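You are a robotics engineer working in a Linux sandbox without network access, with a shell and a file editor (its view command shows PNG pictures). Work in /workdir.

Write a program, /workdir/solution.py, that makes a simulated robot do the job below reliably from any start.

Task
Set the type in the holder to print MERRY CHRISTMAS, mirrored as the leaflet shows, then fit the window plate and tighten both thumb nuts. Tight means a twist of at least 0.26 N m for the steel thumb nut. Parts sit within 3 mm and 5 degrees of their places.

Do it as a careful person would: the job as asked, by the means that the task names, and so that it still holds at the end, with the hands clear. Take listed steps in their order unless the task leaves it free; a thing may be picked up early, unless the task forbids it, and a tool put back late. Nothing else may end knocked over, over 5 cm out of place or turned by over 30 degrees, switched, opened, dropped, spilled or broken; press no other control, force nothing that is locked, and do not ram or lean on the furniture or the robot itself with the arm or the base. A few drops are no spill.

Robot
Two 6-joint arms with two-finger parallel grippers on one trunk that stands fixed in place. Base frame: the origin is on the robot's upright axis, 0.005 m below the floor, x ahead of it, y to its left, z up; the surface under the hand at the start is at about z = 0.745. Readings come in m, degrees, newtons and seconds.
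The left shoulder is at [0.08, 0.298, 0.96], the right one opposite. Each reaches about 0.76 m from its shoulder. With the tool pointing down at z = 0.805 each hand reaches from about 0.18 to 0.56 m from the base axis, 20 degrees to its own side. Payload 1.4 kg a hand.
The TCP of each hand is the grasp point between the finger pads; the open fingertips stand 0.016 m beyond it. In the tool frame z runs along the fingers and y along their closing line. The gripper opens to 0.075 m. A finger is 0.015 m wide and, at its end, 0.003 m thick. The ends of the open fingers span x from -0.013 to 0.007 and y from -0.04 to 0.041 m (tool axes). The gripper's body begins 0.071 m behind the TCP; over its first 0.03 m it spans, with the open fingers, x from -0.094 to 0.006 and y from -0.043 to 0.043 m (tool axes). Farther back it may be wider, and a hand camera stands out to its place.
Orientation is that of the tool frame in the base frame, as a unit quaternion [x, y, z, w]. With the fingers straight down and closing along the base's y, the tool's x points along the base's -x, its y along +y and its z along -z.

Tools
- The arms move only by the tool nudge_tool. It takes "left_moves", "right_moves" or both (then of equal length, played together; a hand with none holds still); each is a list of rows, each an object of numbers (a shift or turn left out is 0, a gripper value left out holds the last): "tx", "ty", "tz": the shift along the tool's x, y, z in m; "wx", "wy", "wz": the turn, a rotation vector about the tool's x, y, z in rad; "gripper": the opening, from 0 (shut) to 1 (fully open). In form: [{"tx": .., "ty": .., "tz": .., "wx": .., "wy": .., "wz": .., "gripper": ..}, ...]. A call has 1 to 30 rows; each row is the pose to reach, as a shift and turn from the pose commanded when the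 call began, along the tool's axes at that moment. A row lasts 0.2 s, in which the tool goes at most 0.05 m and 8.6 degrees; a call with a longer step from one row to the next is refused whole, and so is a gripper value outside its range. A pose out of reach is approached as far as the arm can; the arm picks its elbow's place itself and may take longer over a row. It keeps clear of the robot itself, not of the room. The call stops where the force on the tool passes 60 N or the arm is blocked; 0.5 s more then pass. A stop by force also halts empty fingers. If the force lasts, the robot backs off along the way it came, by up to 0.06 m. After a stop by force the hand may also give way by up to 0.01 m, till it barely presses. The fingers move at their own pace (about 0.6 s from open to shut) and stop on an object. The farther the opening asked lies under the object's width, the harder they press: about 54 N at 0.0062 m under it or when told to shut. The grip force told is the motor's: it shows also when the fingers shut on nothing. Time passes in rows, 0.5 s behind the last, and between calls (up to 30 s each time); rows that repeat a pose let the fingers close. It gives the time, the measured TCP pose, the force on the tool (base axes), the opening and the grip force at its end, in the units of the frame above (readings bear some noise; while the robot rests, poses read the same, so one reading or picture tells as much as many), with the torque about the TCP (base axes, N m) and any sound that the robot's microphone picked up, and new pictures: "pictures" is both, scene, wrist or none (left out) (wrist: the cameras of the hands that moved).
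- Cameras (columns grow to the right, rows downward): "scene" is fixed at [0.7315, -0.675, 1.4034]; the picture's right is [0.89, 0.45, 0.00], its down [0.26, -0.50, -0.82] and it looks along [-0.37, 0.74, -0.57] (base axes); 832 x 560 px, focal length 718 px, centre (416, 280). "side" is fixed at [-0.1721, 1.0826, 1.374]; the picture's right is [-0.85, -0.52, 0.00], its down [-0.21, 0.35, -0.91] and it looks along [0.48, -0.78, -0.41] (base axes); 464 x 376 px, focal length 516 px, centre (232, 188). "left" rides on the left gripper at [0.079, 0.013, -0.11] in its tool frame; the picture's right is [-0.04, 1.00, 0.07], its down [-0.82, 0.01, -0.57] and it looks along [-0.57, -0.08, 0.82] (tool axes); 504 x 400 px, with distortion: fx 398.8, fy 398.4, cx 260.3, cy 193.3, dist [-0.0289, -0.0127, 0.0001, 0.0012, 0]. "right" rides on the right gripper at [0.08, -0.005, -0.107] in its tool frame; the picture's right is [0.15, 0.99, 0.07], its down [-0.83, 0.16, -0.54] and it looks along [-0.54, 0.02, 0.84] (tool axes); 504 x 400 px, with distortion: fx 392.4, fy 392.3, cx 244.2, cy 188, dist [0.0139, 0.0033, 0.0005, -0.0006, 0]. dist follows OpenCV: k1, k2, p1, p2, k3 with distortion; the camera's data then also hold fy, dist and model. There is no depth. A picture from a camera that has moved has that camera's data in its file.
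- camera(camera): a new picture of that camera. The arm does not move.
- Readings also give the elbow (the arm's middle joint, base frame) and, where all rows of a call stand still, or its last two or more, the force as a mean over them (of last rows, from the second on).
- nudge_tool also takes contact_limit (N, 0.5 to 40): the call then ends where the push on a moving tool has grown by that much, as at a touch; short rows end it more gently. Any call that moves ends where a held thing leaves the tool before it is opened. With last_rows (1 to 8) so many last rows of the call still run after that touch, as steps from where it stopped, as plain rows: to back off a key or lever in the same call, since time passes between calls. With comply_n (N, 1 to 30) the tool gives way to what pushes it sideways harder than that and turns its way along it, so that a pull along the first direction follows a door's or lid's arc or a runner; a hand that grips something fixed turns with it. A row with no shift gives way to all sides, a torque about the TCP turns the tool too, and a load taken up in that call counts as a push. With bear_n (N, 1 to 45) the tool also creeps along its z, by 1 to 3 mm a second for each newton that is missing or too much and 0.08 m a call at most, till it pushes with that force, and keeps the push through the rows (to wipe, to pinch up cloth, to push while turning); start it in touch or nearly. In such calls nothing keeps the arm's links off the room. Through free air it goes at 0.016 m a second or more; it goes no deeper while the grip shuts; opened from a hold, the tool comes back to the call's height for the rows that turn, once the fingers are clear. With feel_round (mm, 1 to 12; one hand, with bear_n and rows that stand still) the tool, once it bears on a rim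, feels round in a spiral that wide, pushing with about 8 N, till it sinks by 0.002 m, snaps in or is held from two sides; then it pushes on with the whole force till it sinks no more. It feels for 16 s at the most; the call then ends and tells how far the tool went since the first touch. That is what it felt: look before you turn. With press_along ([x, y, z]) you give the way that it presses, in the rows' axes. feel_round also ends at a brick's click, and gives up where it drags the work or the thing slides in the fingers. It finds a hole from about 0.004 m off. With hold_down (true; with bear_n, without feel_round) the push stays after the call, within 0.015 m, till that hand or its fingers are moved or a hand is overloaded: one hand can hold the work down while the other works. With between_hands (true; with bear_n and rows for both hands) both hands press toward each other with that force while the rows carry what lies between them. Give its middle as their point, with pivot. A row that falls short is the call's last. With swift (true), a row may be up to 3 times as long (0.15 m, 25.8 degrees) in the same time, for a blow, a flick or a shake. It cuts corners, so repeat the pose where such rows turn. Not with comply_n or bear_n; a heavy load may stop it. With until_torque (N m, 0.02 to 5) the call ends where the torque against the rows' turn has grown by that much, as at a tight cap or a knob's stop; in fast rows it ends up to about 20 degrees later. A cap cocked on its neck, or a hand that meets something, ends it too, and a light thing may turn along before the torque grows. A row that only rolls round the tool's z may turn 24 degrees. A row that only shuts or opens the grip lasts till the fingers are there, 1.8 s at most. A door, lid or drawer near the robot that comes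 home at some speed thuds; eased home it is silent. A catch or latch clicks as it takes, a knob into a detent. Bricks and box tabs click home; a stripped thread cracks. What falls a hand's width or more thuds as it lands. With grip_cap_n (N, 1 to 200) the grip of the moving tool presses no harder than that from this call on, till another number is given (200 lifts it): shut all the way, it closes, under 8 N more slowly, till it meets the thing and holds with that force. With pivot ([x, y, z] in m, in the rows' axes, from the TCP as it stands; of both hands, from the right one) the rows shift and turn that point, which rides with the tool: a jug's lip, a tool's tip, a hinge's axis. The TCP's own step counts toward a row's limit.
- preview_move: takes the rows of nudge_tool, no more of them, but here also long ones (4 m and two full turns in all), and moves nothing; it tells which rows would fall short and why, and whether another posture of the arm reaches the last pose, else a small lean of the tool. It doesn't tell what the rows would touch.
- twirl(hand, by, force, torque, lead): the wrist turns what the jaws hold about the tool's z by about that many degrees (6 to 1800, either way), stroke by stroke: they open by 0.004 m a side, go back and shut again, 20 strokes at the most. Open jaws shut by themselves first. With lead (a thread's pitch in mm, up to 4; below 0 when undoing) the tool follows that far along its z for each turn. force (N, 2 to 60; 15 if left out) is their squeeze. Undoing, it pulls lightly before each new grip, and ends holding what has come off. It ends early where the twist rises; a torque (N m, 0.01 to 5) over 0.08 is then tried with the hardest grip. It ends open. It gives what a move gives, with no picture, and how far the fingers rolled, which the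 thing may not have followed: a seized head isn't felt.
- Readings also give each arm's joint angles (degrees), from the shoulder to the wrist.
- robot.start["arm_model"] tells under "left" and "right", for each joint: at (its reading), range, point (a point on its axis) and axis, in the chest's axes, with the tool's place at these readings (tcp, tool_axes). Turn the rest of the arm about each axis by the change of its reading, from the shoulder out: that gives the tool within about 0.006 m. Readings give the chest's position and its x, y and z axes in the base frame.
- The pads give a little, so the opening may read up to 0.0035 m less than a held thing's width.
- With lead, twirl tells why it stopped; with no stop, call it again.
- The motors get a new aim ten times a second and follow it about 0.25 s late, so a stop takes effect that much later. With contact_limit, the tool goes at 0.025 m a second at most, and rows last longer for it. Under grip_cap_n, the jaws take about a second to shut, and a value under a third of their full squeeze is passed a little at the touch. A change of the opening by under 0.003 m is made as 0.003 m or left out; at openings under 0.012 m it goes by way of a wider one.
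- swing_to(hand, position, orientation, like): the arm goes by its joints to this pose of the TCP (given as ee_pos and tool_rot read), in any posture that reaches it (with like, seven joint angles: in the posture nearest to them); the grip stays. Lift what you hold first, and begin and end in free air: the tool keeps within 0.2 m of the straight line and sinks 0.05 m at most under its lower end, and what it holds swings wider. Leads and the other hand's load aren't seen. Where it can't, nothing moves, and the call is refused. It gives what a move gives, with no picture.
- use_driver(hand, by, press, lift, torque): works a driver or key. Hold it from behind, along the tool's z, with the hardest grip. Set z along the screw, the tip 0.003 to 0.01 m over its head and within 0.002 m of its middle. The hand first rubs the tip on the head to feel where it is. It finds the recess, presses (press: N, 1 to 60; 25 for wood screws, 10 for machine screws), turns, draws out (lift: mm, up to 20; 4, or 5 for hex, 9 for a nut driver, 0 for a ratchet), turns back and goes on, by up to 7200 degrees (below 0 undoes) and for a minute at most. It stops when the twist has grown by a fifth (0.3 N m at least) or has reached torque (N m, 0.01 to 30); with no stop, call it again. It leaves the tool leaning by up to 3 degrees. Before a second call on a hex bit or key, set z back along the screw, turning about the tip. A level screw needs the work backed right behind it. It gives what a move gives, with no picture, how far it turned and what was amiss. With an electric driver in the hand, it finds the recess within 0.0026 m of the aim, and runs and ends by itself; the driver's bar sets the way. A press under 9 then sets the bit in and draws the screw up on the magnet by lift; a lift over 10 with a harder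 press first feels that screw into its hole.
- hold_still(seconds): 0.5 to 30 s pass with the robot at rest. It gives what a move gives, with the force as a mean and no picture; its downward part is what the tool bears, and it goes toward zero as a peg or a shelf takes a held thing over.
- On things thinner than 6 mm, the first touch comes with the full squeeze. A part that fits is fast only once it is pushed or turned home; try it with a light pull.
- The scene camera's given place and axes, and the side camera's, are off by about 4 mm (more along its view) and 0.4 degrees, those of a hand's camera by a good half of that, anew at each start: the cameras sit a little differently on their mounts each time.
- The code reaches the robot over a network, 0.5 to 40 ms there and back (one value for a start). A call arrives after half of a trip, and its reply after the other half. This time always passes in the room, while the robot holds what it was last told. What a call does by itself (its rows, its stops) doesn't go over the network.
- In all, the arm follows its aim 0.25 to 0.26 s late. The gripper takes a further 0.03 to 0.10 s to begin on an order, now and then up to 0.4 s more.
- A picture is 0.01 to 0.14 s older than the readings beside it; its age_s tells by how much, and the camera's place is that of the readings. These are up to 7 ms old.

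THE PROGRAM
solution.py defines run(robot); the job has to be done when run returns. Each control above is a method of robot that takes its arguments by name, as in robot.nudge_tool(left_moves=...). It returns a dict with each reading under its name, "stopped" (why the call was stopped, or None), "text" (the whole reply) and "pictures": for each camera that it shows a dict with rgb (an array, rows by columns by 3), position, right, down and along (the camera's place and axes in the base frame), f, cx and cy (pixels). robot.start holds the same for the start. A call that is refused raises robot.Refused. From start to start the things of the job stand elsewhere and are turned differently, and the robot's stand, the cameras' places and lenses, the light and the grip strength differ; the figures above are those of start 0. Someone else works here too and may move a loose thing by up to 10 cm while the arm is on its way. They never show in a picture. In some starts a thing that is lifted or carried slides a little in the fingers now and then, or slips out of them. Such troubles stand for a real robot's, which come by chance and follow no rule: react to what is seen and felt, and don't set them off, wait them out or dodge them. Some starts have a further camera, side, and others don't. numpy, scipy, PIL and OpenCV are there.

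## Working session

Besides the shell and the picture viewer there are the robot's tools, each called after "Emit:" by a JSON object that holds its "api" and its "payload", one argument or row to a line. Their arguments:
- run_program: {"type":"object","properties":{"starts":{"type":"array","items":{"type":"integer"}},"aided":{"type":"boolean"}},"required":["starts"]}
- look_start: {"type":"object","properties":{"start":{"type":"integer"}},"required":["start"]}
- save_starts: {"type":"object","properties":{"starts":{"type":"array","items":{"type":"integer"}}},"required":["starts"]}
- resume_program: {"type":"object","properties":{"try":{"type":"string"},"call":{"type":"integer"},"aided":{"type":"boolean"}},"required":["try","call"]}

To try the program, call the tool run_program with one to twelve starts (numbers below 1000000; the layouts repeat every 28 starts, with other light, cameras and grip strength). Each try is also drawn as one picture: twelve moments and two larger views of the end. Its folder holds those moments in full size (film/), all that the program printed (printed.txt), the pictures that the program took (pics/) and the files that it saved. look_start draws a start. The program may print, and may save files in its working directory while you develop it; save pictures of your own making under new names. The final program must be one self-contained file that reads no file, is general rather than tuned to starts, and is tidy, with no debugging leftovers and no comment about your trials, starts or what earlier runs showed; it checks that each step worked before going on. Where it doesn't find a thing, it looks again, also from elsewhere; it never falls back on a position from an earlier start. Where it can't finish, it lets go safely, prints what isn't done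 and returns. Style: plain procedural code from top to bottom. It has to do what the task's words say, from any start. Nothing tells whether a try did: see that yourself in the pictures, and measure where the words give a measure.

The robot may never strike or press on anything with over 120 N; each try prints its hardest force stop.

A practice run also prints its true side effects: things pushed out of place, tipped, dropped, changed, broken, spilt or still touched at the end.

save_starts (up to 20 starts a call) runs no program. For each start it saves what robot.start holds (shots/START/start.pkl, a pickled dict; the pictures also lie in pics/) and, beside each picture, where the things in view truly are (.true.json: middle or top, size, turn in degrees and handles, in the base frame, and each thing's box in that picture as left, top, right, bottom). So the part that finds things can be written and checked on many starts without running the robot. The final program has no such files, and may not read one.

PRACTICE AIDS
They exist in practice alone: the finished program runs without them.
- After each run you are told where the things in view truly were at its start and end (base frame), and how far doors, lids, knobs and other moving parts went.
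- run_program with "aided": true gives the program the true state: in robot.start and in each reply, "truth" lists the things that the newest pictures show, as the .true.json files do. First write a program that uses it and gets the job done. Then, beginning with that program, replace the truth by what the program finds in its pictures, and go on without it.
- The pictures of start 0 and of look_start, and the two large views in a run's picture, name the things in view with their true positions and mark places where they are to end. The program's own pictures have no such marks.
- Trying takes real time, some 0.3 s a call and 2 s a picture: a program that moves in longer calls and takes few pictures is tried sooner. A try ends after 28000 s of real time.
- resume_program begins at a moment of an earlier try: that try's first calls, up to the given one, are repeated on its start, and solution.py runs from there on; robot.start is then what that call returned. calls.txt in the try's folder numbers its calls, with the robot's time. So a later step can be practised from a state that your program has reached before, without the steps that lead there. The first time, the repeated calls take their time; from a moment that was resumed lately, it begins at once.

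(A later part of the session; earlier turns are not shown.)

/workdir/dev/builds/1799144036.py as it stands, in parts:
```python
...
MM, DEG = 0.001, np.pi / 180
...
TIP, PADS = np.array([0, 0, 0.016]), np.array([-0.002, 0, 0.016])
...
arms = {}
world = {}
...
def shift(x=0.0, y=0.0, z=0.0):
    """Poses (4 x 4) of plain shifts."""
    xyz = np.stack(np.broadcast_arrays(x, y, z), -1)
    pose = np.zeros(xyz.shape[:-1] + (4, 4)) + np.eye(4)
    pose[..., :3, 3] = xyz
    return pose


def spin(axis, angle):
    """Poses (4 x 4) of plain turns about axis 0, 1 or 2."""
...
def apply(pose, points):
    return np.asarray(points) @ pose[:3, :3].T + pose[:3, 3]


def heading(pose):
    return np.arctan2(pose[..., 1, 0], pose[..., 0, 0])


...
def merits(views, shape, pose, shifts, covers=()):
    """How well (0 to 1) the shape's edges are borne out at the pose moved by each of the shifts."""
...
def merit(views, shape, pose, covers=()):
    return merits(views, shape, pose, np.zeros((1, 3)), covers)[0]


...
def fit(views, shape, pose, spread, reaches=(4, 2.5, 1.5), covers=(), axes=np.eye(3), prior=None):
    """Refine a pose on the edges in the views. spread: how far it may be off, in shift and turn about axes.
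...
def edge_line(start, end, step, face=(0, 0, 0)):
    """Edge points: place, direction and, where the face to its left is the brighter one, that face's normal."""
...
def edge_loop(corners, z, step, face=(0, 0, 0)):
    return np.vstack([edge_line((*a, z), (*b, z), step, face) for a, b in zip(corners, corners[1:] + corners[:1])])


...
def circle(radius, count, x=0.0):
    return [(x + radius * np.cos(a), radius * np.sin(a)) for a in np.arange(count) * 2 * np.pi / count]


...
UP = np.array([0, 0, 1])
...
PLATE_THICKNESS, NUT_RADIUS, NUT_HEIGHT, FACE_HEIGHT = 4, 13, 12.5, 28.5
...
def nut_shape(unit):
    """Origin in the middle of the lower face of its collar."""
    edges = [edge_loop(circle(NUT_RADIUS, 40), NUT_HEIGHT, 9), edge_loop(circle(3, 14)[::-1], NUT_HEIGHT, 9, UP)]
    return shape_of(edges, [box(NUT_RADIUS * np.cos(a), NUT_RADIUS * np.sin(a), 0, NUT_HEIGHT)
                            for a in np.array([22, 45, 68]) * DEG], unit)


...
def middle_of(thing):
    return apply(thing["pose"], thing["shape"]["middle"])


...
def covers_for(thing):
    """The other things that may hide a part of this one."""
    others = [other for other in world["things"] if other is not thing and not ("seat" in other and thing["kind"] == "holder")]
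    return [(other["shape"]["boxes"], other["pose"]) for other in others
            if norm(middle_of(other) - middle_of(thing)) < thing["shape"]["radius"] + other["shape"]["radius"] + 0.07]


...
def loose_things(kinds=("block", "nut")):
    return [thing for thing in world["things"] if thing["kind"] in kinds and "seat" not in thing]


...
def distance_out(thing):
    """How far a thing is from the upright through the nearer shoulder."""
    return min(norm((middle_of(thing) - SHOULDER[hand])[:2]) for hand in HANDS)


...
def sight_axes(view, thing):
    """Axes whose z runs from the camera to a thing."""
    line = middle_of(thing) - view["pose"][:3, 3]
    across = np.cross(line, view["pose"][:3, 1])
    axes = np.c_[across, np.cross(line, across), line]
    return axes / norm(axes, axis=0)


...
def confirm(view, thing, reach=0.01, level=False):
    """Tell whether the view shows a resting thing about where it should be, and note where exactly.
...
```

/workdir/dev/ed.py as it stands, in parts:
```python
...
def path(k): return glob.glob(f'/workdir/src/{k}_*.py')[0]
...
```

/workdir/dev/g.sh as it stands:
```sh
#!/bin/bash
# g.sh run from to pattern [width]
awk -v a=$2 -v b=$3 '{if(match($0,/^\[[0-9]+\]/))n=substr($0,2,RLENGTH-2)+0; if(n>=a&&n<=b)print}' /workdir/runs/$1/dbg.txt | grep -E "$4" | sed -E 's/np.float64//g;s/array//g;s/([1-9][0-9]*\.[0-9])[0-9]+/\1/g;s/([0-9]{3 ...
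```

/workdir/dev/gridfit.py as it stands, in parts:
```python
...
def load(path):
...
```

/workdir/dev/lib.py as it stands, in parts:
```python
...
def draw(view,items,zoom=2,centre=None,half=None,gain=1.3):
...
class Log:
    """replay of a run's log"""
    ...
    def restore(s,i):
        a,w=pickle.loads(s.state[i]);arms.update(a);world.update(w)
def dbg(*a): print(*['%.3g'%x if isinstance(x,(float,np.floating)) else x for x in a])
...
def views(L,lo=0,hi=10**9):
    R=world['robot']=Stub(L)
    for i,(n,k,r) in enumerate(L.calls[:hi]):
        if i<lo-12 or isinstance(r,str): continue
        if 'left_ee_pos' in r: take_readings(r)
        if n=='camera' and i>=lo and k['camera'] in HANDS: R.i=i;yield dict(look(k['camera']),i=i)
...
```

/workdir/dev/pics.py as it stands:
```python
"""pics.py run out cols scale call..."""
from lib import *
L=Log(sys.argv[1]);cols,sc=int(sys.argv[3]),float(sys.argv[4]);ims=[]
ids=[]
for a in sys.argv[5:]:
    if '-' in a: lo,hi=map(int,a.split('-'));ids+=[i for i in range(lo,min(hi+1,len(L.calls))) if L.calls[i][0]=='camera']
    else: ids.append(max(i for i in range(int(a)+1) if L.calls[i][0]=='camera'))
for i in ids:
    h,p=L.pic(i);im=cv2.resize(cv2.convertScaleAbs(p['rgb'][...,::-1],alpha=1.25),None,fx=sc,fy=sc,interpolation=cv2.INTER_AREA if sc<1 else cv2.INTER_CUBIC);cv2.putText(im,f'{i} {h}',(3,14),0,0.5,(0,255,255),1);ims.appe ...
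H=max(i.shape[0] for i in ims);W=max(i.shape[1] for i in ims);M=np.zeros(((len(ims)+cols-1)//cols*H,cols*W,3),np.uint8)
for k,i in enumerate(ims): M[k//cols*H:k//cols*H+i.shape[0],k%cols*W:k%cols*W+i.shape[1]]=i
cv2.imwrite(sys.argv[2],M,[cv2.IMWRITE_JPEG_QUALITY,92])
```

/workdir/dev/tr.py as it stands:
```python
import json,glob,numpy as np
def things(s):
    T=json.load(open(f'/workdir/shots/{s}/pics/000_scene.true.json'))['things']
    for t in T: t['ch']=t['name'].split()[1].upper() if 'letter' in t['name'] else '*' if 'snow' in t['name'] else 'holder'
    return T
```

```bash
cd /workdir; dev/g.sh 047_start108 482 499 . 220; echo; dev/g.sh 047_start84 1105 1135 . 220; cd dev; python pics.py 047_start108 ../v/a.jpg 3 1 483-499; cat lib.py | head -80
```

```text
[482] sight 0.72 [1.3 -1.5 -0.17 0.32 -0.12 -0.05]
[482] type * 0.6 0.0 0; M 0.9 -0.0 0; E 0.9 0.0 0; C -0.7 -0.1 1; T -2.0 0.2 0; M -1.5 -0.1 -1; A -0.9 -0.1 -0; S -0.6 0.2 -0;
[482] MARK set
[482] TAKE block * [766 218 762] left 3.9 to [440 300 740] lean 57
[485] confirm block 0.45 [2.7 4.5 -3.3 -0.25 -0.21 1.2]
[487] steer [0.54 3.2 0.03 0.1 -0.09 0.51]
[488] steer [-0.33 -0.56 0.45 -0.58 -0.01 -0.52]
[489] before closing [-4.2 77.5 -46.5 -92.3 -8.6 -3.] ((0.49), ([-0.98, -2.8, 0.38]))
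[490] STOPPED stopped in row 1 (left hand): the held thing left the tool; the commanded pose is now the measured one
[490] SAID nudge_tool {'stopped in row 1 (left hand)': 'the held thing left the tool; the commanded pose is now the measured one'}
[490] gripped 12.6 25.4
[492] again
[499] nut 0.31
[499] standing 1.0 ('I', (0.12))
[499] lying [0.3 0.43 0.36]
[499] inspected [768 223 760] ('block', None, (0.43), ([800, 202, 748]), (91.8))
[499] MARK shunted
[499] TAKE block H [442 -173 762] right 0.28 to [420 -100 748] lean 0.12

[1105] sight 0.69 [0.61 -0.36 -2.5 0.04 -1.0 -1.0]
[1105] MARK nut
[1105] TAKE nut None [740 -83.7 753] right 2.1 to [420 -260 740] lean 56
[1108] confirm nut 0.46 [2.3 -6.3 -0.12 -0.01 0.03 -0.]
[1110] steer [0.19 -1.8 -1.2 -0.14 -0. -0.13]
[1111] steer [-0.63 -0.71 -3.6 0.33 0.15 -0.08]
[1112] steer [-0.33 -0.16 -0.26 0.34 -0.06 0.18]
[1113] before closing [16.7 80.5 -53.9 -88.2 1.9 -1.9] ((0.44), ([-0.83, 2.0, -0.62]))
[1114] gripped 0 24.9
[1116] again
[1123] nut 0.68
[1123] inspected [743 -90.0 760] ('nut', None, (0.68), ([755, -85.9, 745]), (0.33))
[1123] MARK shunted
[1123] FIND ALL AGAIN
import os;os.environ['OMP_NUM_THREADS']=os.environ['OPENBLAS_NUM_THREADS']='1'
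import glob,sys,pickle,time
for _f in sorted(glob.glob('/workdir/src/*.py')): exec(compile(open(_f).read(),_f,'exec'))
from plot import panel,grid
from tr import things
np.set_printoptions(precision=2,suppress=True,linewidth=170)
def oldviews(s):
    import gridfit
    M,log=gridfit.load(f'/workdir/runs/007_start{s}/log.pkl');P=pickle.load(open(f'/workdir/dev/P{s}.pkl','rb'));V=[]
    for i,(t,R) in P.items():
        v=view_of(log[i]['pictures'][log[i]['h']],pose_of(t,R));v['hand']=log[i]['h'];v['log']=log[i];V.append(v)
    return V
def draw(view,items,zoom=2,centre=None,half=None,gain=1.3):
    im=view['rgb'];o=np.zeros(2)
    if centre is not None:
        c=project(view,np.array(centre,float)).round();o=c-half;im=cv2.getRectSubPix(im.astype(np.uint8),(2*half+1,2*half+1),tuple(map(float,c)))
    im=cv2.convertScaleAbs(cv2.resize(im,None,fx=zoom,fy=zoom,interpolation=cv2.INTER_CUBIC).clip(0,255),alpha=gain)[...,::-1].copy()
    for k,(sh,pose,*cov) in enumerate(items):
        e=in_sight(view,sh,pose,*cov)
        for p in (project(view,apply(pose,e[:,:3]))-o+.5)*zoom-.5: cv2.circle(im,tuple((p*16).round().astype(int).tolist()),14,[(0,255,0),(255,0,255),(0,255,255),(255,255,0)][k%4],-1,cv2.LINE_AA,4)
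    return im
class Log:
    """replay of a run's log"""
    def __init__(s,run):
        if not os.path.isdir(f'/workdir/runs/{run}'): run=os.path.basename(sorted(glob.glob(f'/workdir/runs/*_start{run}'))[-1])
        s.run=run;s.start,s.calls,s.state=pickle.load(open(f'/workdir/runs/{run}/log.pkl','rb'))
    def pic(s,i):
        (h,p),=s.calls[i][2]['pictures'].items();return h,dict(p,rgb=s.dec(p['rgb']))
    def dec(s,b): return cv2.imdecode(np.fromfile(f'/workdir/runs/{s.run}/pics.bin',np.uint8,b[1],offset=b[0]) if isinstance(b,tuple) else b,1)
    def restore(s,i):
        a,w=pickle.loads(s.state[i]);arms.update(a);world.update(w)
def dbg(*a): print(*['%.3g'%x if isinstance(x,(float,np.floating)) else x for x in a])
def mark(*a): pass
class Stub:
    def __init__(s,L): s.L=L;s.start=dict(L.start,pictures={k:dict(p,rgb=L.dec(p['rgb'])) for k,p in L.start['pictures'].items()})
    def swing_to(s,**k): return s.start
    hold_still=nudge_tool=swing_to
    def camera(s,camera): return {'pictures':dict([s.L.pic(s.i)])}
def views(L,lo=0,hi=10**9):
    R=world['robot']=Stub(L)
    for i,(n,k,r) in enumerate(L.calls[:hi]):
        if i<lo-12 or isinstance(r,str): continue
        if 'left_ee_pos' in r: take_readings(r)
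        if n=='camera' and i>=lo and k['camera'] in HANDS: R.i=i;yield dict(look(k['camera']),i=i)
def truth(s):
    """true things in the calibrated frame (start state)"""
    T=things(s);H=T[0];u=H['size'][0]/260;Z=world['holder']['pose']@inv(shift(*H['centre'][:2],H['foot_top_z'][0]+19.5*u)@spin(2,H['yaw']*DEG))
    for t in T: t['pose']=Z@shift(*t['centre'][:2],t['foot_top_z'][0])@spin(2,t['yaw']*DEG);t['mid']=apply(Z,t['centre'])
    return T[1:]
def at(run,pat,n=0):
    import re
    return int([l for l in open(f'/workdir/runs/{run}/dbg.txt') if re.search(pat,l)][n].split(']')[0][1:])
def survey_views(L):
    L.restore(min(L.state));return list(views(L,at(L.run,'calibrated right'),at(L.run,'busy')))
```

View /workdir/v/a.jpg

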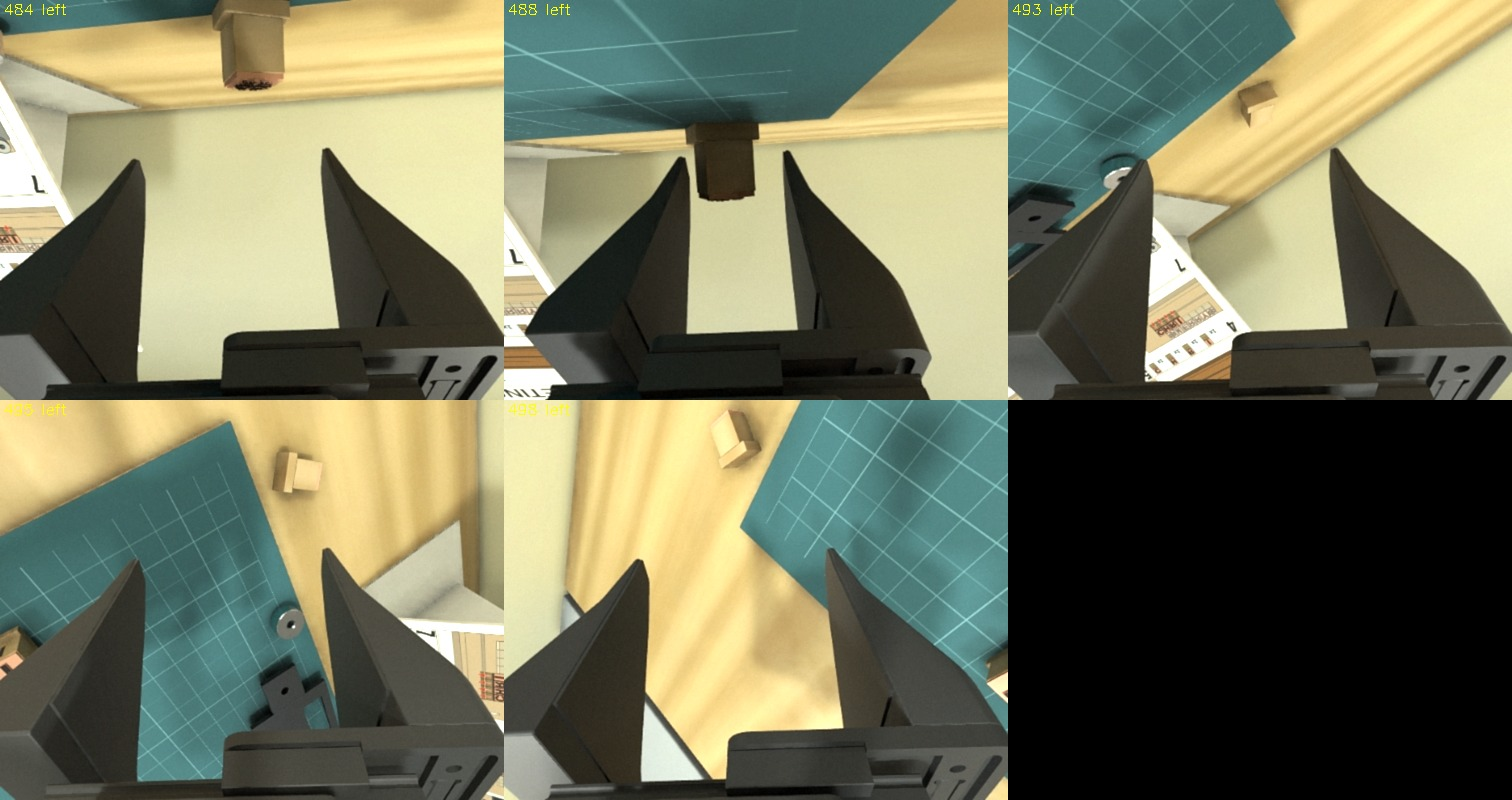

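```bash
cd /workdir; cd dev; python pics.py 047_start84 ../v/a.jpg 3 1 1105-1123; grep -h "before closing" ../runs/04[57]*/dbg.txt | grep -v False | wc -l;  for d in ../runs/04[57]*; do grep -E "TAKE.*lean (4[5-9]|5[0-9])" $d/dbg.txt | sed "s|^|${d##*/} |" | cut -c1-150; done
```

```text
66
045_start101 [668] TAKE block None [431.81 253.38 748.56] left 1.59 to [320.   200.   742.35] lean 50.2
045_start101 [804] TAKE block R [673.71 152.8  762.38] left 0.871 to [380. 200. 740.] lean 45
045_start101 [920] TAKE plate None [687.08 -36.43 762.75] right 1.84 to [ 540. -240.  748.] lean 50.5
045_start101 [996] TAKE nut None [ 733.07 -204.93  754.37] right 0.93 to [ 380. -460.  740.] lean 50
045_start103 [1010] TAKE nut None [ 697.18 -155.63  754.27] right 0.687 to [ 320. -140.  740.] lean 45
045_start106 [975] TAKE nut None [ 739.52 -353.59  754.54] right 1.1 to [ 360. -460.  740.] lean 50
045_start109 [213] TAKE block None [373.45  98.43 751.89] left 1.54 to [320.    80.   742.28] lean 50.1
045_start109 [247] TAKE block None [357.73 -43.62 747.8 ] left 0.849 to [280. 160. 740.] lean 50
045_start110 [556] TAKE block I [694.13 126.18 760.61] left 0.965 to [ 380. -200.  748.] lean 50
045_start110 [690] TAKE block None [412.67 180.58 747.91] left 1.14 to [320. 200. 740.] lean 50
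045_start111 [882] TAKE block None [ 698.41 -244.78  751.19] right 1.06 to [ 300.   -214.34  753.73] lean 45
045_start111 [898] TAKE block None [ 305.56 -200.12  751.68] left 1.35 to [320.   200.   742.48] lean 50
045_start111 [1183] TAKE nut None [693.72 191.42 750.38] left 4.6 to [ 298.53 -197.48  745.83] lean 45
045_start94 [928] TAKE nut None [715.47 -83.01 754.91] right 1.2 to [ 380. -220.  740.] lean 52
045_start96 [603] TAKE block R [724.21  87.7  761.63] left 4.05 to [380. 200. 740.] lean 57
045_start98 [745] TAKE block None [711.32  11.8  756.46] left 9.11 to [306.17 205.03 749.  ] lean 57
047_start108 [198] TAKE block None [393.41  52.35 748.6 ] right 0.919 to [ 280. -200.  740.] lean 50
047_start108 [482] TAKE block * [766.05 218.58 762.08] left 3.99 to [440. 300. 740.] lean 57
047_start84 [530] TAKE block C [ 676.43 -159.22  761.18] right 0.65 to [ 380. -420.  740.] lean 45
047_start84 [663] TAKE block A [676.33 -41.53 760.84] right 0.883 to [440. 180. 748.] lean 45
047_start84 [818] TAKE block None [720.19 350.17 750.71] left 6.41 to [440.   193.19 760.63] lean 52
047_start84 [831] TAKE block None [437.69 182.29 758.21] right 1.27 to [ 380.   -300.    742.29] lean 45
047_start84 [1105] TAKE nut None [740.76 -83.71 753.87] right 2.19 to [ 420. -260.  740.] lean 56
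047_start85 [527] TAKE block R [ 696.94 -372.51  762.17] right 0.886 to [400. 180. 748.] lean 45
047_start85 [737] TAKE block None [ 471.61 -333.56  748.75] right 0.752 to [ 320. -320.  740.] lean 50
047_start87 [755] TAKE block None [ 746.51 -129.82  748.27] right 4.69 to [282.39 126.44 748.42] lean 54
047_start87 [774] TAKE block None [ 745.96 -128.67  747.78] right 7.09 to [282.39 126.44 748.42] lean 53.7
047_start87 [794] TAKE block None [289.82 142.38 748.72] left 1.11 to [280. 140. 740.] lean 50
047_start87 [844] TAKE block None [382.33 200.43 759.84] left 1.31 to [320.   180.   742.36] lean 50
047_start89 [784] TAKE block None [485.4  310.54 748.13] left 0.909 to [320. 200. 740.] lean 50
047_start89 [805] TAKE block None [ 471.36 -411.45  749.69] right 0.823 to [ 300. -180.  740.] lean 50
047_start89 [1021] TAKE nut None [ 740.16 -204.18  754.72] right 1.04 to [ 340. -500.  740.] lean 50
047_start91 [244] TAKE block None [379.86 136.88 748.71] left 1.27 to [300. 400. 740.] lean 50
047_start91 [264] TAKE block None [374.83 -41.2  749.09] left 1.64 to [440. 200. 748.] lean 50
047_start93 [504] TAKE block E [ 732.36 -304.61  762.43] right 1.28 to [ 400. -460.  740.] lean 50
047_start93 [603] TAKE block None [401.22 197.91 748.12] right 0.831 to [ 320. -320.  740.] lean 50
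047_start93 [702] TAKE block R [658.81 261.61 762.86] left 1.24 to [400. 400. 740.] lean 45
047_start93 [837] TAKE nut None [685.96 135.92 755.26] left 0.606 to [400. 400. 740.] lean 45
047_start99 [744] TAKE block None [279.13 136.32 749.33] right 1.34 to [ 340.   -240.    742.25] lean 50
```

View /workdir/v/a.jpg

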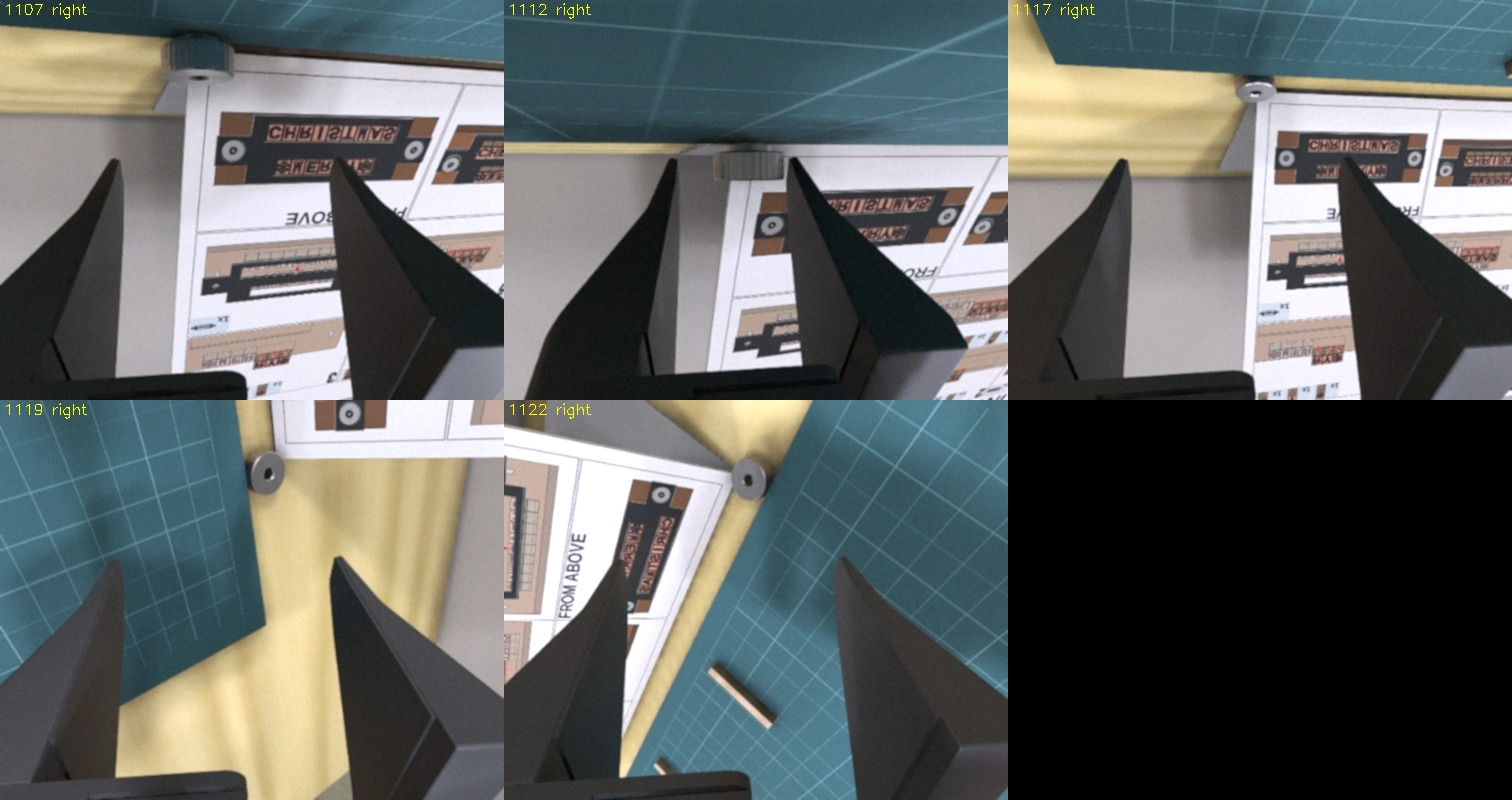

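```bash
cd /workdir/dev; cat > far1.py <<'E'
"""collect far grips: (run, call, hand, thing, two views, tool pose, result)"""
from lib import *
import re,copy
out=[]
for d in sorted(glob.glob('/workdir/runs/0[34]*')):
    run=os.path.basename(d)
    if not os.path.exists(d+'/dbg.txt'): continue
    lines=open(d+'/dbg.txt').read().split('\n');L=None
    for k,l in enumerate(lines):
        m=re.match(r'\[(\d+)\] TAKE (nut|block) (\S+) \[(.*?)\] (\w+) .* lean (\S+)',l)
        if not m or float(m[6])<38: continue
        p=np.array(m[4].split(),float)*MM
        if p[0]<0.6: continue
        nxt=lines[k+1:k+16];bc=[x for x in nxt if 'before closing' in x][:1];g=[x for x in nxt if 'gripped' in x][:1]
        if not bc or 'False' in bc[0] or not g or any('TAKE' in x for x in nxt[:nxt.index(bc[0])]): continue
        try:
            L=L or Log(run);c=int(m[1]);L.restore(max(s for s in L.state if s<=c))
        except Exception as e: print(run,e);continue
        t=min(loose_things(),key=lambda t:norm(middle_of(t)-p))
        if norm(middle_of(t)-p)>0.001: continue
        V=list(views(L,c,int(bc[0][1:].split(']')[0])))
        if len(V)!=2: print(run,c,len(V));continue
        out.append((run,c,m[5],float(m[6]),g[0].split()[-2:],[v['i'] for v in V],p))
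        print(out[-1],distance_out(t))
pickle.dump(out,open('far1.pkl','wb'))
E
python far1.py 2>&1 | cut -c1-170
```

```text
Traceback (most recent call last):
  File "/workdir/dev/far1.py", line 21, in <module>
    V=list(views(L,c,int(bc[0][1:].split(']')[0])))
  File "/workdir/dev/lib.py", line 40, in views
    R=world['robot']=Stub(L)
                     ~~~~^^^
  File "/workdir/dev/lib.py", line 35, in __init__
    def __init__(s,L): s.L=L;s.start=dict(L.start,pictures={k:dict(p,rgb=L.dec(p['rgb'])) for k,p in L.start['pictures'].items()})
                                                                         ~~~~~^^^^^^^^^^
  File "/workdir/dev/lib.py", line 29, in dec
    def dec(s,b): return cv2.imdecode(np.fromfile(f'/workdir/runs/{s.run}/pics.bin',np.uint8,b[1],offset=b[0]) if isinstance(b,tuple) else b,1)
                                      ~~~~~~~~~~~^^^^^^^^^^^^^^^^^^^^^^^^^^^^^^^^^^^^^^^^^^^^^^^^^^^^^^^^^^^^^
FileNotFoundError: [Errno 2] No such file or directory: '/workdir/runs/030_start0/pics.bin'
```

```bash
cd /workdir/dev; sed -i "s|if not os.path.exists(d+'/dbg.txt'): continue|if not os.path.exists(d+'/dbg.txt') or not os.path.exists(d+'/pics.bin'): continue|" far1.py; python far1.py 2>&1 | cut -c1-170
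```

```text
('033_start14', 212, 'left', 56.2, ['19.6', '25.4'], [213, 219], array([0.71, 0.01, 0.75])) 0.7136853255151514
('033_start18', 179, 'right', 57.0, ['18.2', '18.5'], [180, 184], array([ 0.74, -0.22,  0.76])) 0.687051417236388
('033_start18', 193, 'left', 54.0, ['16', '16.8'], [195, 199], array([0.73, 0.17, 0.76])) 0.6824094028690743
('033_start18', 208, 'right', 45.0, ['16.3', '16.8'], [210, 217], array([ 0.73, -0.3 ,  0.76])) 0.6680515896940608
('033_start2', 160, 'right', 57.0, ['19.7', '20'], [162, 170], array([ 0.75, -0.12,  0.76])) 0.7111759777304401
('033_start2', 180, 'left', 45.0, ['25.8', '25.5'], [182, 186], array([0.71, 0.27, 0.75])) 0.6480016608648674
('033_start2', 195, 'right', 45.0, ['26.7', '27.7'], [197, 201], array([ 0.66, -0.06,  0.76])) 0.6476643785546838
('033_start20', 183, 'left', 56.1, ['21', '21.4'], [184, 190], array([0.74, 0.13, 0.76])) 0.7028906679236809
('033_start20', 206, 'left', 40.0, ['15.7', '16.3'], [207, 212], array([0.67, 0.09, 0.76])) 0.6452087195010642
('033_start31', 173, 'right', 54.0, ['24.1', '23.7'], [175, 180], array([ 0.75, -0.12,  0.75])) 0.7128687360499013
('033_start46', 156, 'left', 56.0, ['16.1', '16.7'], [158, 163], array([0.74, 0.17, 0.75])) 0.6917180298204632
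('033_start46', 172, 'right', 57.0, ['18.2', '18.5'], [174, 177], array([ 0.74, -0.22,  0.76])) 0.6854138172323175
('033_start46', 186, 'right', 45.0, ['16.2', '16.7'], [187, 191], array([ 0.73, -0.29,  0.76])) 0.6697283366645431
('033_start48', 191, 'left', 57.0, ['15.7', '21.3'], [193, 197], array([0.74, 0.13, 0.76])) 0.7047586110124445
('033_start48', 206, 'left', 40.0, ['15.4', '16.2'], [207, 210], array([0.67, 0.09, 0.76])) 0.6443387269037404
('033_start49', 242, 'right', 57.1, ['17.9', '23.8'], [243, 247], array([ 0.77, -0.26,  0.76])) 0.706510251226694
('033_start74', 194, 'right', 57.0, ['18.2', '18.5'], [195, 200], array([ 0.74, -0.22,  0.76])) 0.6869202720208186
('033_start74', 209, 'left', 54.0, ['16', '16.7'], [211, 215], array([0.73, 0.17, 0.76])) 0.6815176785440809
('033_start74', 224, 'right', 45.0, ['16.2', '16.7'], [226, 230], array([ 0.73, -0.3 ,  0.76])) 0.6693955775273275
('033_start76', 180, 'left', 56.0, ['15.7', '21.3'], [183, 186], array([0.74, 0.13, 0.76])) 0.7023964835806412
('033_start76', 195, 'left', 40.0, ['15.6', '16.3'], [196, 200], array([0.67, 0.09, 0.76])) 0.6458998721891733
('034_start11', 924, 'right', 45.0, ['24.3', '25.2'], [926, 932], array([ 0.71, -0.21,  0.75])) 0.6520682683115995
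('034_start13', 707, 'right', 45.0, ['17.3', '17.8'], [708, 713], array([ 0.67, -0.08,  0.76])) 0.65122538339636
('034_start18', 502, 'right', 57.0, ['17.9', '18.6'], [503, 508], array([ 0.74, -0.22,  0.76])) 0.6860946970832068
('034_start18', 587, 'right', 45.0, ['16', '16.8'], [588, 591], array([ 0.73, -0.3 ,  0.76])) 0.6673911220181302
('034_start18', 624, 'left', 54.0, ['16.3', '16.8'], [626, 631], array([0.73, 0.17, 0.76])) 0.6837488783018788
('034_start2', 432, 'right', 57.0, ['19.7', '20'], [434, 440], array([ 0.75, -0.12,  0.76])) 0.7114769856125024
('034_start2', 723, 'left', 45.0, ['25.8', '25.5'], [724, 728], array([0.71, 0.27, 0.75])) 0.6477751357624487
('034_start2', 797, 'right', 40.0, ['19.7', '20'], [799, 802], array([ 0.62, -0.06,  0.76])) 0.6086642028004097
('034_start2', 975, 'right', 45.0, ['26.7', '27.6'], [977, 981], array([ 0.66, -0.06,  0.75])) 0.6473878165864082
('034_start20', 604, 'left', 40.0, ['15.7', '16.3'], [605, 609], array([0.65, 0.14, 0.76])) 0.6088911691240025
('034_start20', 739, 'left', 56.1, ['20.7', '21.4'], [740, 746], array([0.74, 0.13, 0.76])) 0.7043751691763052
('034_start21', 531, 'right', 52.0, ['17.8', '18.6'], [532, 537], array([ 0.73, -0.23,  0.76])) 0.672290075731803
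('034_start23', 980, 'left', 40.0, ['24.6', '25.4'], [982, 985], array([0.68, 0.3 , 0.75])) 0.6186423139910031
('034_start4', 649, 'left', 54.0, ['16.7', '19.9'], [651, 659], array([0.71, 0.14, 0.76])) 0.6729183491851721
('034_start4', 748, 'right', 44.9, ['24.1', '29.6'], [750, 756], array([ 0.68, -0.28,  0.75])) 0.6230084712781746
('034_start4', 949, 'left', 40.0, ['25.5', '26.3'], [951, 955], array([0.66, 0.12, 0.75])) 0.6263224190100001
('034_start8', 444, 'left', 40.0, ['17.8', '18.2'], [446, 450], array([0.62, 0.14, 0.76])) 0.5857492423718517
('034_start8', 588, 'left', 40.0, ['17.8', '18.2'], [589, 594], array([0.68, 0.25, 0.76])) 0.6185775927096686
('034_start8', 877, 'right', 40.0, ['24', '25.1'], [878, 882], array([ 0.69, -0.27,  0.75])) 0.6308951707739299
('034_start8', 922, 'left', 40.0, ['24', '25.1'], [924, 929], array([0.68, 0.14, 0.75])) 0.642893836843338
('045_start101', 804, 'left', 45.0, ['18.2', '18.5'], [805, 813], array([0.67, 0.15, 0.76])) 0.6311135839878175
('045_start101', 996, 'right', 50.0, ['24.8', '25.6'], [998, 1002], array([ 0.73, -0.2 ,  0.75])) 0.6797482000234941
('045_start103', 804, 'left', 40.0, ['17.5', '17.9'], [805, 810], array([0.65, 0.21, 0.76])) 0.599223991218117
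('045_start103', 1010, 'right', 45.0, ['23.8', '24.8'], [1012, 1016], array([ 0.7 , -0.16,  0.75])) 0.6533319394895744
('045_start106', 668, 'left', 40.0, ['18.5', '18.8'], [669, 674], array([0.66, 0.23, 0.75])) 0.6030776638653245
('045_start106', 925, 'left', 40.0, ['25.2', '26'], [927, 931], array([0.65, 0.06, 0.75])) 0.6345744260487095
('045_start106', 975, 'right', 50.0, ['25.2', '26'], [978, 985], array([ 0.74, -0.35,  0.75])) 0.6816307118081156
('045_start109', 506, 'right', 40.0, ['17.8', '18'], [507, 512], array([ 0.63, -0.02,  0.76])) 0.631227474456715
('045_start109', 546, 'left', 40.0, ['17.6', '18'], [548, 552], array([0.63, 0.06, 0.76])) 0.6149768877470374
('045_start110', 556, 'left', 50.0, ['15.1', '15.7'], [559, 563], array([0.69, 0.13, 0.76])) 0.6575161256285396
('045_start111', 882, 'right', 45.0, ['17.3', '17.7'], [884, 889], array([ 0.7 , -0.24,  0.75])) 0.6407945143006138
Traceback (most recent call last):
  File "/workdir/dev/far1.py", line 19, in <module>
    t=min(loose_things(),key=lambda t:norm(middle_of(t)-p))
ValueError: min() iterable argument is empty
```

```bash
cd /workdir/dev; sed -i "s|        t=min(loose_things()|        if not loose_things(): continue\n        t=min(loose_things()|" far1.py; python far1.py 2>&1 | cut -c1-170 | tail -n +52
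```

```text
('045_start111', 882, 'right', 45.0, ['17.3', '17.7'], [884, 889], array([ 0.7 , -0.24,  0.75])) 0.6407945143006138
('045_start111', 1203, 'left', 40.0, ['26.7', '27.1'], [1204, 1209], array([0.7 , 0.19, 0.75])) 0.6472238860972966
('045_start94', 928, 'right', 52.0, ['26.3', '27.2'], [930, 934], array([ 0.72, -0.08,  0.75])) 0.6904563735925713
('045_start96', 603, 'left', 57.0, ['16', '19.3'], [605, 609], array([0.72, 0.09, 0.76])) 0.6973192994186665
('045_start98', 629, 'right', 40.0, ['19.3', '19.9'], [630, 634], array([ 0.62, -0.18,  0.76])) 0.5769113237846926
('045_start98', 745, 'left', 57.0, ['19.3', '22.8'], [746, 751], array([0.71, 0.01, 0.76])) 0.7122363267470558
('047_start108', 482, 'left', 57.0, ['12.6', '25.4'], [484, 488], array([0.77, 0.22, 0.76])) 0.7107295693303847
('047_start84', 530, 'right', 45.0, ['17.6', '18'], [532, 536], array([ 0.68, -0.16,  0.76])) 0.632303827303996
('047_start84', 663, 'right', 45.0, ['17.6', '18'], [665, 670], array([ 0.68, -0.04,  0.76])) 0.6683342830425083
('047_start84', 818, 'left', 52.0, ['16', '16.3'], [819, 822], array([0.72, 0.35, 0.75])) 0.6620904635923176
('047_start84', 1105, 'right', 56.0, ['0', '24.9'], [1107, 1112], array([ 0.74, -0.08,  0.75])) 0.7142970091330498
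('047_start85', 527, 'right', 45.0, ['16', '16.8'], [528, 532], array([ 0.7 , -0.37,  0.76])) 0.6410581564875584
('047_start85', 951, 'right', 40.0, ['24.5', '25.6'], [954, 962], array([ 0.69, -0.29,  0.75])) 0.6310819147815201
('047_start87', 755, 'right', 54.0, ['0', '23.8'], [758, 763], array([ 0.75, -0.13,  0.75])) 0.7072890642671465
('047_start87', 774, 'right', 53.7, ['23.8', '25.2'], [776, 784], array([ 0.75, -0.13,  0.75])) 0.7070335990983173
('047_start87', 1011, 'right', 40.0, ['24.8', '25.8'], [1013, 1016], array([ 0.66, -0.2 ,  0.75])) 0.6122737899003545
('047_start89', 620, 'right', 40.0, ['19.2', '19.4'], [622, 625], array([ 0.69, -0.27,  0.76])) 0.6357748988639482
('047_start89', 711, 'right', 40.0, ['19.2', '19.4'], [713, 719], array([ 0.69, -0.32,  0.76])) 0.634713008676272
('047_start89', 1021, 'right', 50.0, ['26.2', '26.9'], [1023, 1028], array([ 0.74, -0.2 ,  0.75])) 0.6868744518452378
('047_start91', 924, 'left', 40.0, ['23.8', '25'], [926, 930], array([0.67, 0.09, 0.75])) 0.6461190548182159
('047_start93', 504, 'right', 50.0, ['17.6', '18.2'], [505, 509], array([ 0.73, -0.3 ,  0.76])) 0.6723756439880701
('047_start93', 702, 'left', 45.0, ['17.6', '18.2'], [703, 711], array([0.66, 0.26, 0.76])) 0.6000413723576103
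('047_start93', 837, 'left', 45.0, ['26.8', '27.8'], [839, 842], array([0.69, 0.14, 0.76])) 0.647108988718826
```

```bash
cd /workdir/dev; cat > far2.py <<'E'
from lib import *
cases=[];L=None
def dbg(*a):pass
for run,c,hand,lean,g,ids,p in pickle.load(open('far1.pkl','rb')):
    if not L or L.run!=run: L=Log(run)
    L.restore(max(s for s in L.state if s<=c))
    k=min(range(len(world['things'])),key=lambda k:norm(middle_of(world['things'][k])-p))
    V=list(views(L,c,ids[1]+1))
    cases.append(pickle.dumps((run,c,hand,lean,g,k,V,arms,{a:b for a,b in world.items() if a not in('robot','sightings')})))
pickle.dump(cases,open('/tmp/far2.pkl','wb'))
E
python far2.py; ls -la /tmp/far2.pkl
cat > far3.py <<'E'
from lib import *
def dbg(*a):pass
def nut_side(unit):
    s=nut_shape(unit)
    edges=[edge_loop(circle(NUT_RADIUS,40),z,9) for z in (NUT_HEIGHT,2.5)]+[edge_loop(circle(3, 14)[::-1], NUT_HEIGHT, 9, UP)]+[edge_line((0,y,2.5),(0,y,NUT_HEIGHT),0.6) for y in (NUT_RADIUS,-NUT_RADIUS)]
    return dict(s,edges=np.vstack(edges)*np.r_[[unit]*3,[1]*6])
def joint(V,t):
    ax=sight_axes(V[0],t);ahead=ax[:,2]*[1,1,0];yaw=np.arctan2(ahead[1],ahead[0]);R=spin(2,yaw)[:3,:3]
    shape,pose=t['shape'],t['pose']
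    if t['kind']=='nut': shape,pose=nut_side(world['unit']),pose@spin(2,yaw-heading(pose))
    shifts=(np.mgrid[-14:15:2,-9:10,-5:6].reshape(3,-1).T*MM)@R.T
    cov=covers_for(t)
    m=merits(V,shape,pose,shifts,cov);start=shift(*shifts[m.argmax()])@pose
    P=fit(V,shape,start,(0.004,0.004,0.003,0.01,0.01,0.002 if t['kind']=='nut' else 0.1),(3,2,1.5),cov)[0]
    return shape,pose,P,R,merit(V,shape,P,cov)
ims=[]
for blob in pickle.load(open('/tmp/far2.pkl','rb')):
    run,c,hand,lean,g,k,V,a,w=pickle.loads(blob);arms.update(a);world.update(w);t=world['things'][k]
    if t['kind']!=sys.argv[1]: continue
    m0=middle_of(t);confirm(V[0],t);m1=middle_of(t)
    shape,P1,P,R,sc=joint(V,t);m2=apply(P,shape['middle'])
    tip=apply(V[1]['pose']@inv(arms[hand]['camera']),TIP)
    print(len(ims),run,c,t['sign'],lean,g,'%.3f'%distance_out(t),'conf',(m1-m0)@R/MM,'joint %.2f'%sc,(m2-m1)@R/MM,'tip',(tip-m2)@R/MM)
    im=np.vstack([draw(v,[(shape,P)],1.6,m2,55) for v in V]);cv2.putText(im,str(len(ims)),(2,14),0,.5,(0,255,255));ims.append(im)
n=9;ims+=[ims[0]*0]*(-len(ims)%n)
cv2.imwrite('../v/a.jpg',np.vstack([np.hstack(ims[i:i+n]) for i in range(0,len(ims),n)]))
E
python far3.py nut | sed -E 's/([0-9]\.[0-9])[0-9] /\1 /g' | tr -s ' '
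```

```text
-rw-r--r-- 1 agent agent 528931890 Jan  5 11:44 /tmp/far2.pkl
 confirm nut 0.4 [-0.0 1.8 1.0 0. -0. -0. ]
0 033_start2 195 None 45.0 ['26.7', '27.7'] 0.648 conf [0.4 1.8 1.03] joint 0.4 [ 3.4 -3.3 -1.9 ] tip [0.6 3.8 0.05]
 confirm nut 0.714 [-0.5 -3.7 -0.5 0.0 -0.0 0. ]
1 034_start11 924 None 45.0 ['24.3', '25.2'] 0.651 conf [-0.1 -3.7 -0.5 ] joint 0.4 [ 1.1 0.1 -0.42] tip [4.4 1.2 1.09]
 confirm nut 0.816 [ 1.3 -3.2 0.2 -0.0 -0.0 -0. ]
2 034_start2 975 None 45.0 ['26.7', '27.6'] 0.647 conf [ 0.2 -3.5 0.29] joint 0.5 [ 1.9 -0.1 -0.48] tip [ 1.9 1.8 -2.02]
 confirm nut 0.784 [ 0.3 1.8 0.4 -0.0 0.0 -0. ]
3 034_start23 980 None 40.0 ['24.6', '25.4'] 0.619 conf [0.3 1.8 0.47] joint 0.3 [ 0.9 -4.5 -0.05] tip [ 2.8 2.0 -1.77]
 confirm nut 0.846 [-0.6 0.7 -1.8 -0.0 -0.0 -0. ]
4 034_start4 949 None 40.0 ['25.5', '26.3'] 0.625 conf [-0.9 0.5 -1.83] joint 0.5 [ 2.4 -0.0 -0.7 ] tip [ 2.3 -2.1 -0.79]
 confirm nut 0.7 [-0.2 4.5 -0.2 -0.0 0. 0. ]
5 034_start8 877 None 40.0 ['24', '25.1'] 0.631 conf [ 0.0 4.5 -0.26] joint 0.4 [ 1.8 0.1 -0.93] tip [ 2.8 -3.0 -0.89]
 confirm nut 0.847 [ 0.1 2.9 -1.1 0. 0. -0. ]
6 034_start8 922 None 40.0 ['24', '25.1'] 0.642 conf [-0.5 2.8 -1.13] joint 0.4 [-0.5 0. 0.31] tip [ 4.7 -1.6 -1.98]
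 confirm nut 0.699 [ 0.3 -4.2 -0.3 -0.0 0.0 0. ]
7 045_start101 996 None 50.0 ['24.8', '25.6'] 0.680 conf [ 0.0 -4.2 -0.38] joint 0.4 [ 1.8 -0.0 -0.69] tip [3.0 2.5 0.68]
 confirm nut 0.726 [ 1.0 -3.2 -0.5 0.0 -0.0 0. ]
8 045_start103 1010 None 45.0 ['23.8', '24.8'] 0.654 conf [-0.1 -3.4 -0.52] joint 0.4 [ 1.6 0.1 -0.61] tip [3.9 1.3 0.86]
 confirm nut 0.824 [ 0.7 2.7 -0.2 0.0 -0.0 -0. ]
9 045_start106 925 None 40.0 ['25.2', '26'] 0.634 conf [-0.0 2.8 -0.28] joint 0.4 [-0.5 -0.0 0.34] tip [ 3.8 -1.0 -2.98]
 confirm nut 0.603 [ 0.1 -4.2 1.0 0. -0.0 0. ]
10 045_start106 975 None 50.0 ['25.2', '26'] 0.682 conf [ 0.5 -4.1 1.04] joint 0.3 [-2.0 0.0 0.73] tip [ 6.7 1.5 -0.03]
 confirm nut 0.793 [-0.3 -0.2 -0.2 -0.0 -0.0 0.01]
11 045_start111 1203 None 40.0 ['26.7', '27.1'] 0.647 conf [-0.2 -0.3 -0.25] joint 0.5 [-0.1 -0. 0.15] tip [ 4.3 -0.9 -0.97]
 confirm nut 0.673 [ 0.4 -1.9 -0.5 0.0 -0. -0. ]
12 045_start94 928 None 52.0 ['26.3', '27.2'] 0.690 conf [-0.1 -1.9 -0.57] joint 0.5 [ 2.9 -0.2 -0.55] tip [ 2.0 1.6 -0.64]
 confirm nut 0.474 [ 3.0 -7.8 0.0 -0.0 0.0 -0. ]
13 047_start84 1105 None 56.0 ['0', '24.9'] 0.715 conf [ 0.5 -8.3 0.09] joint 0.4 [ 2.8 0.6 -0.63] tip [3.1 1.1 1.27]
 confirm nut 0.804 [-0.7 -3.6 -1.6 0. 0. -0. ]
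14 047_start85 951 None 40.0 ['24.5', '25.6'] 0.630 conf [-0.8 -3.5 -1.68] joint 0.3 [ 0.8 0.0 -0.42] tip [3.3 1.3 0.63]
 confirm nut 0.856 [-1.1 0.1 -1.6 0.0 -0.0 0. ]
15 047_start87 1011 None 40.0 ['24.8', '25.8'] 0.611 conf [-0.9 0.6 -1.62] joint 0.4 [-5.8 -0.0 3.23] tip [10.3 1.2 -3.53]
 confirm nut 0.703 [ 1.1 -2.2 1.3 -0.0 -0.0 0. ]
16 047_start89 1021 None 50.0 ['26.2', '26.9'] 0.688 conf [ 0.5 -2.4 1.33] joint 0.4 [ 0.8 0.0 -0.34] tip [ 3.9 1.2 -1.62]
 confirm nut 0.825 [ 1.4 3.8 0.3 0. -0.0 0. ]
17 047_start91 924 None 40.0 ['23.8', '25'] 0.646 conf [0.2 4.1 0.32] joint 0.4 [ 3.0 -0.0 -1.48] tip [ 2.1 -1.7 -0.28]
 confirm nut 0.768 [ 0.5 4.3 -0.6 0.0 0.0 0. ]
18 047_start93 837 None 45.0 ['26.8', '27.8'] 0.647 conf [-0.0 4.4 -0.62] joint 0.4 [ 2.9 -0.0 -0.73] tip [ 1.9 -1. -0.43]
```

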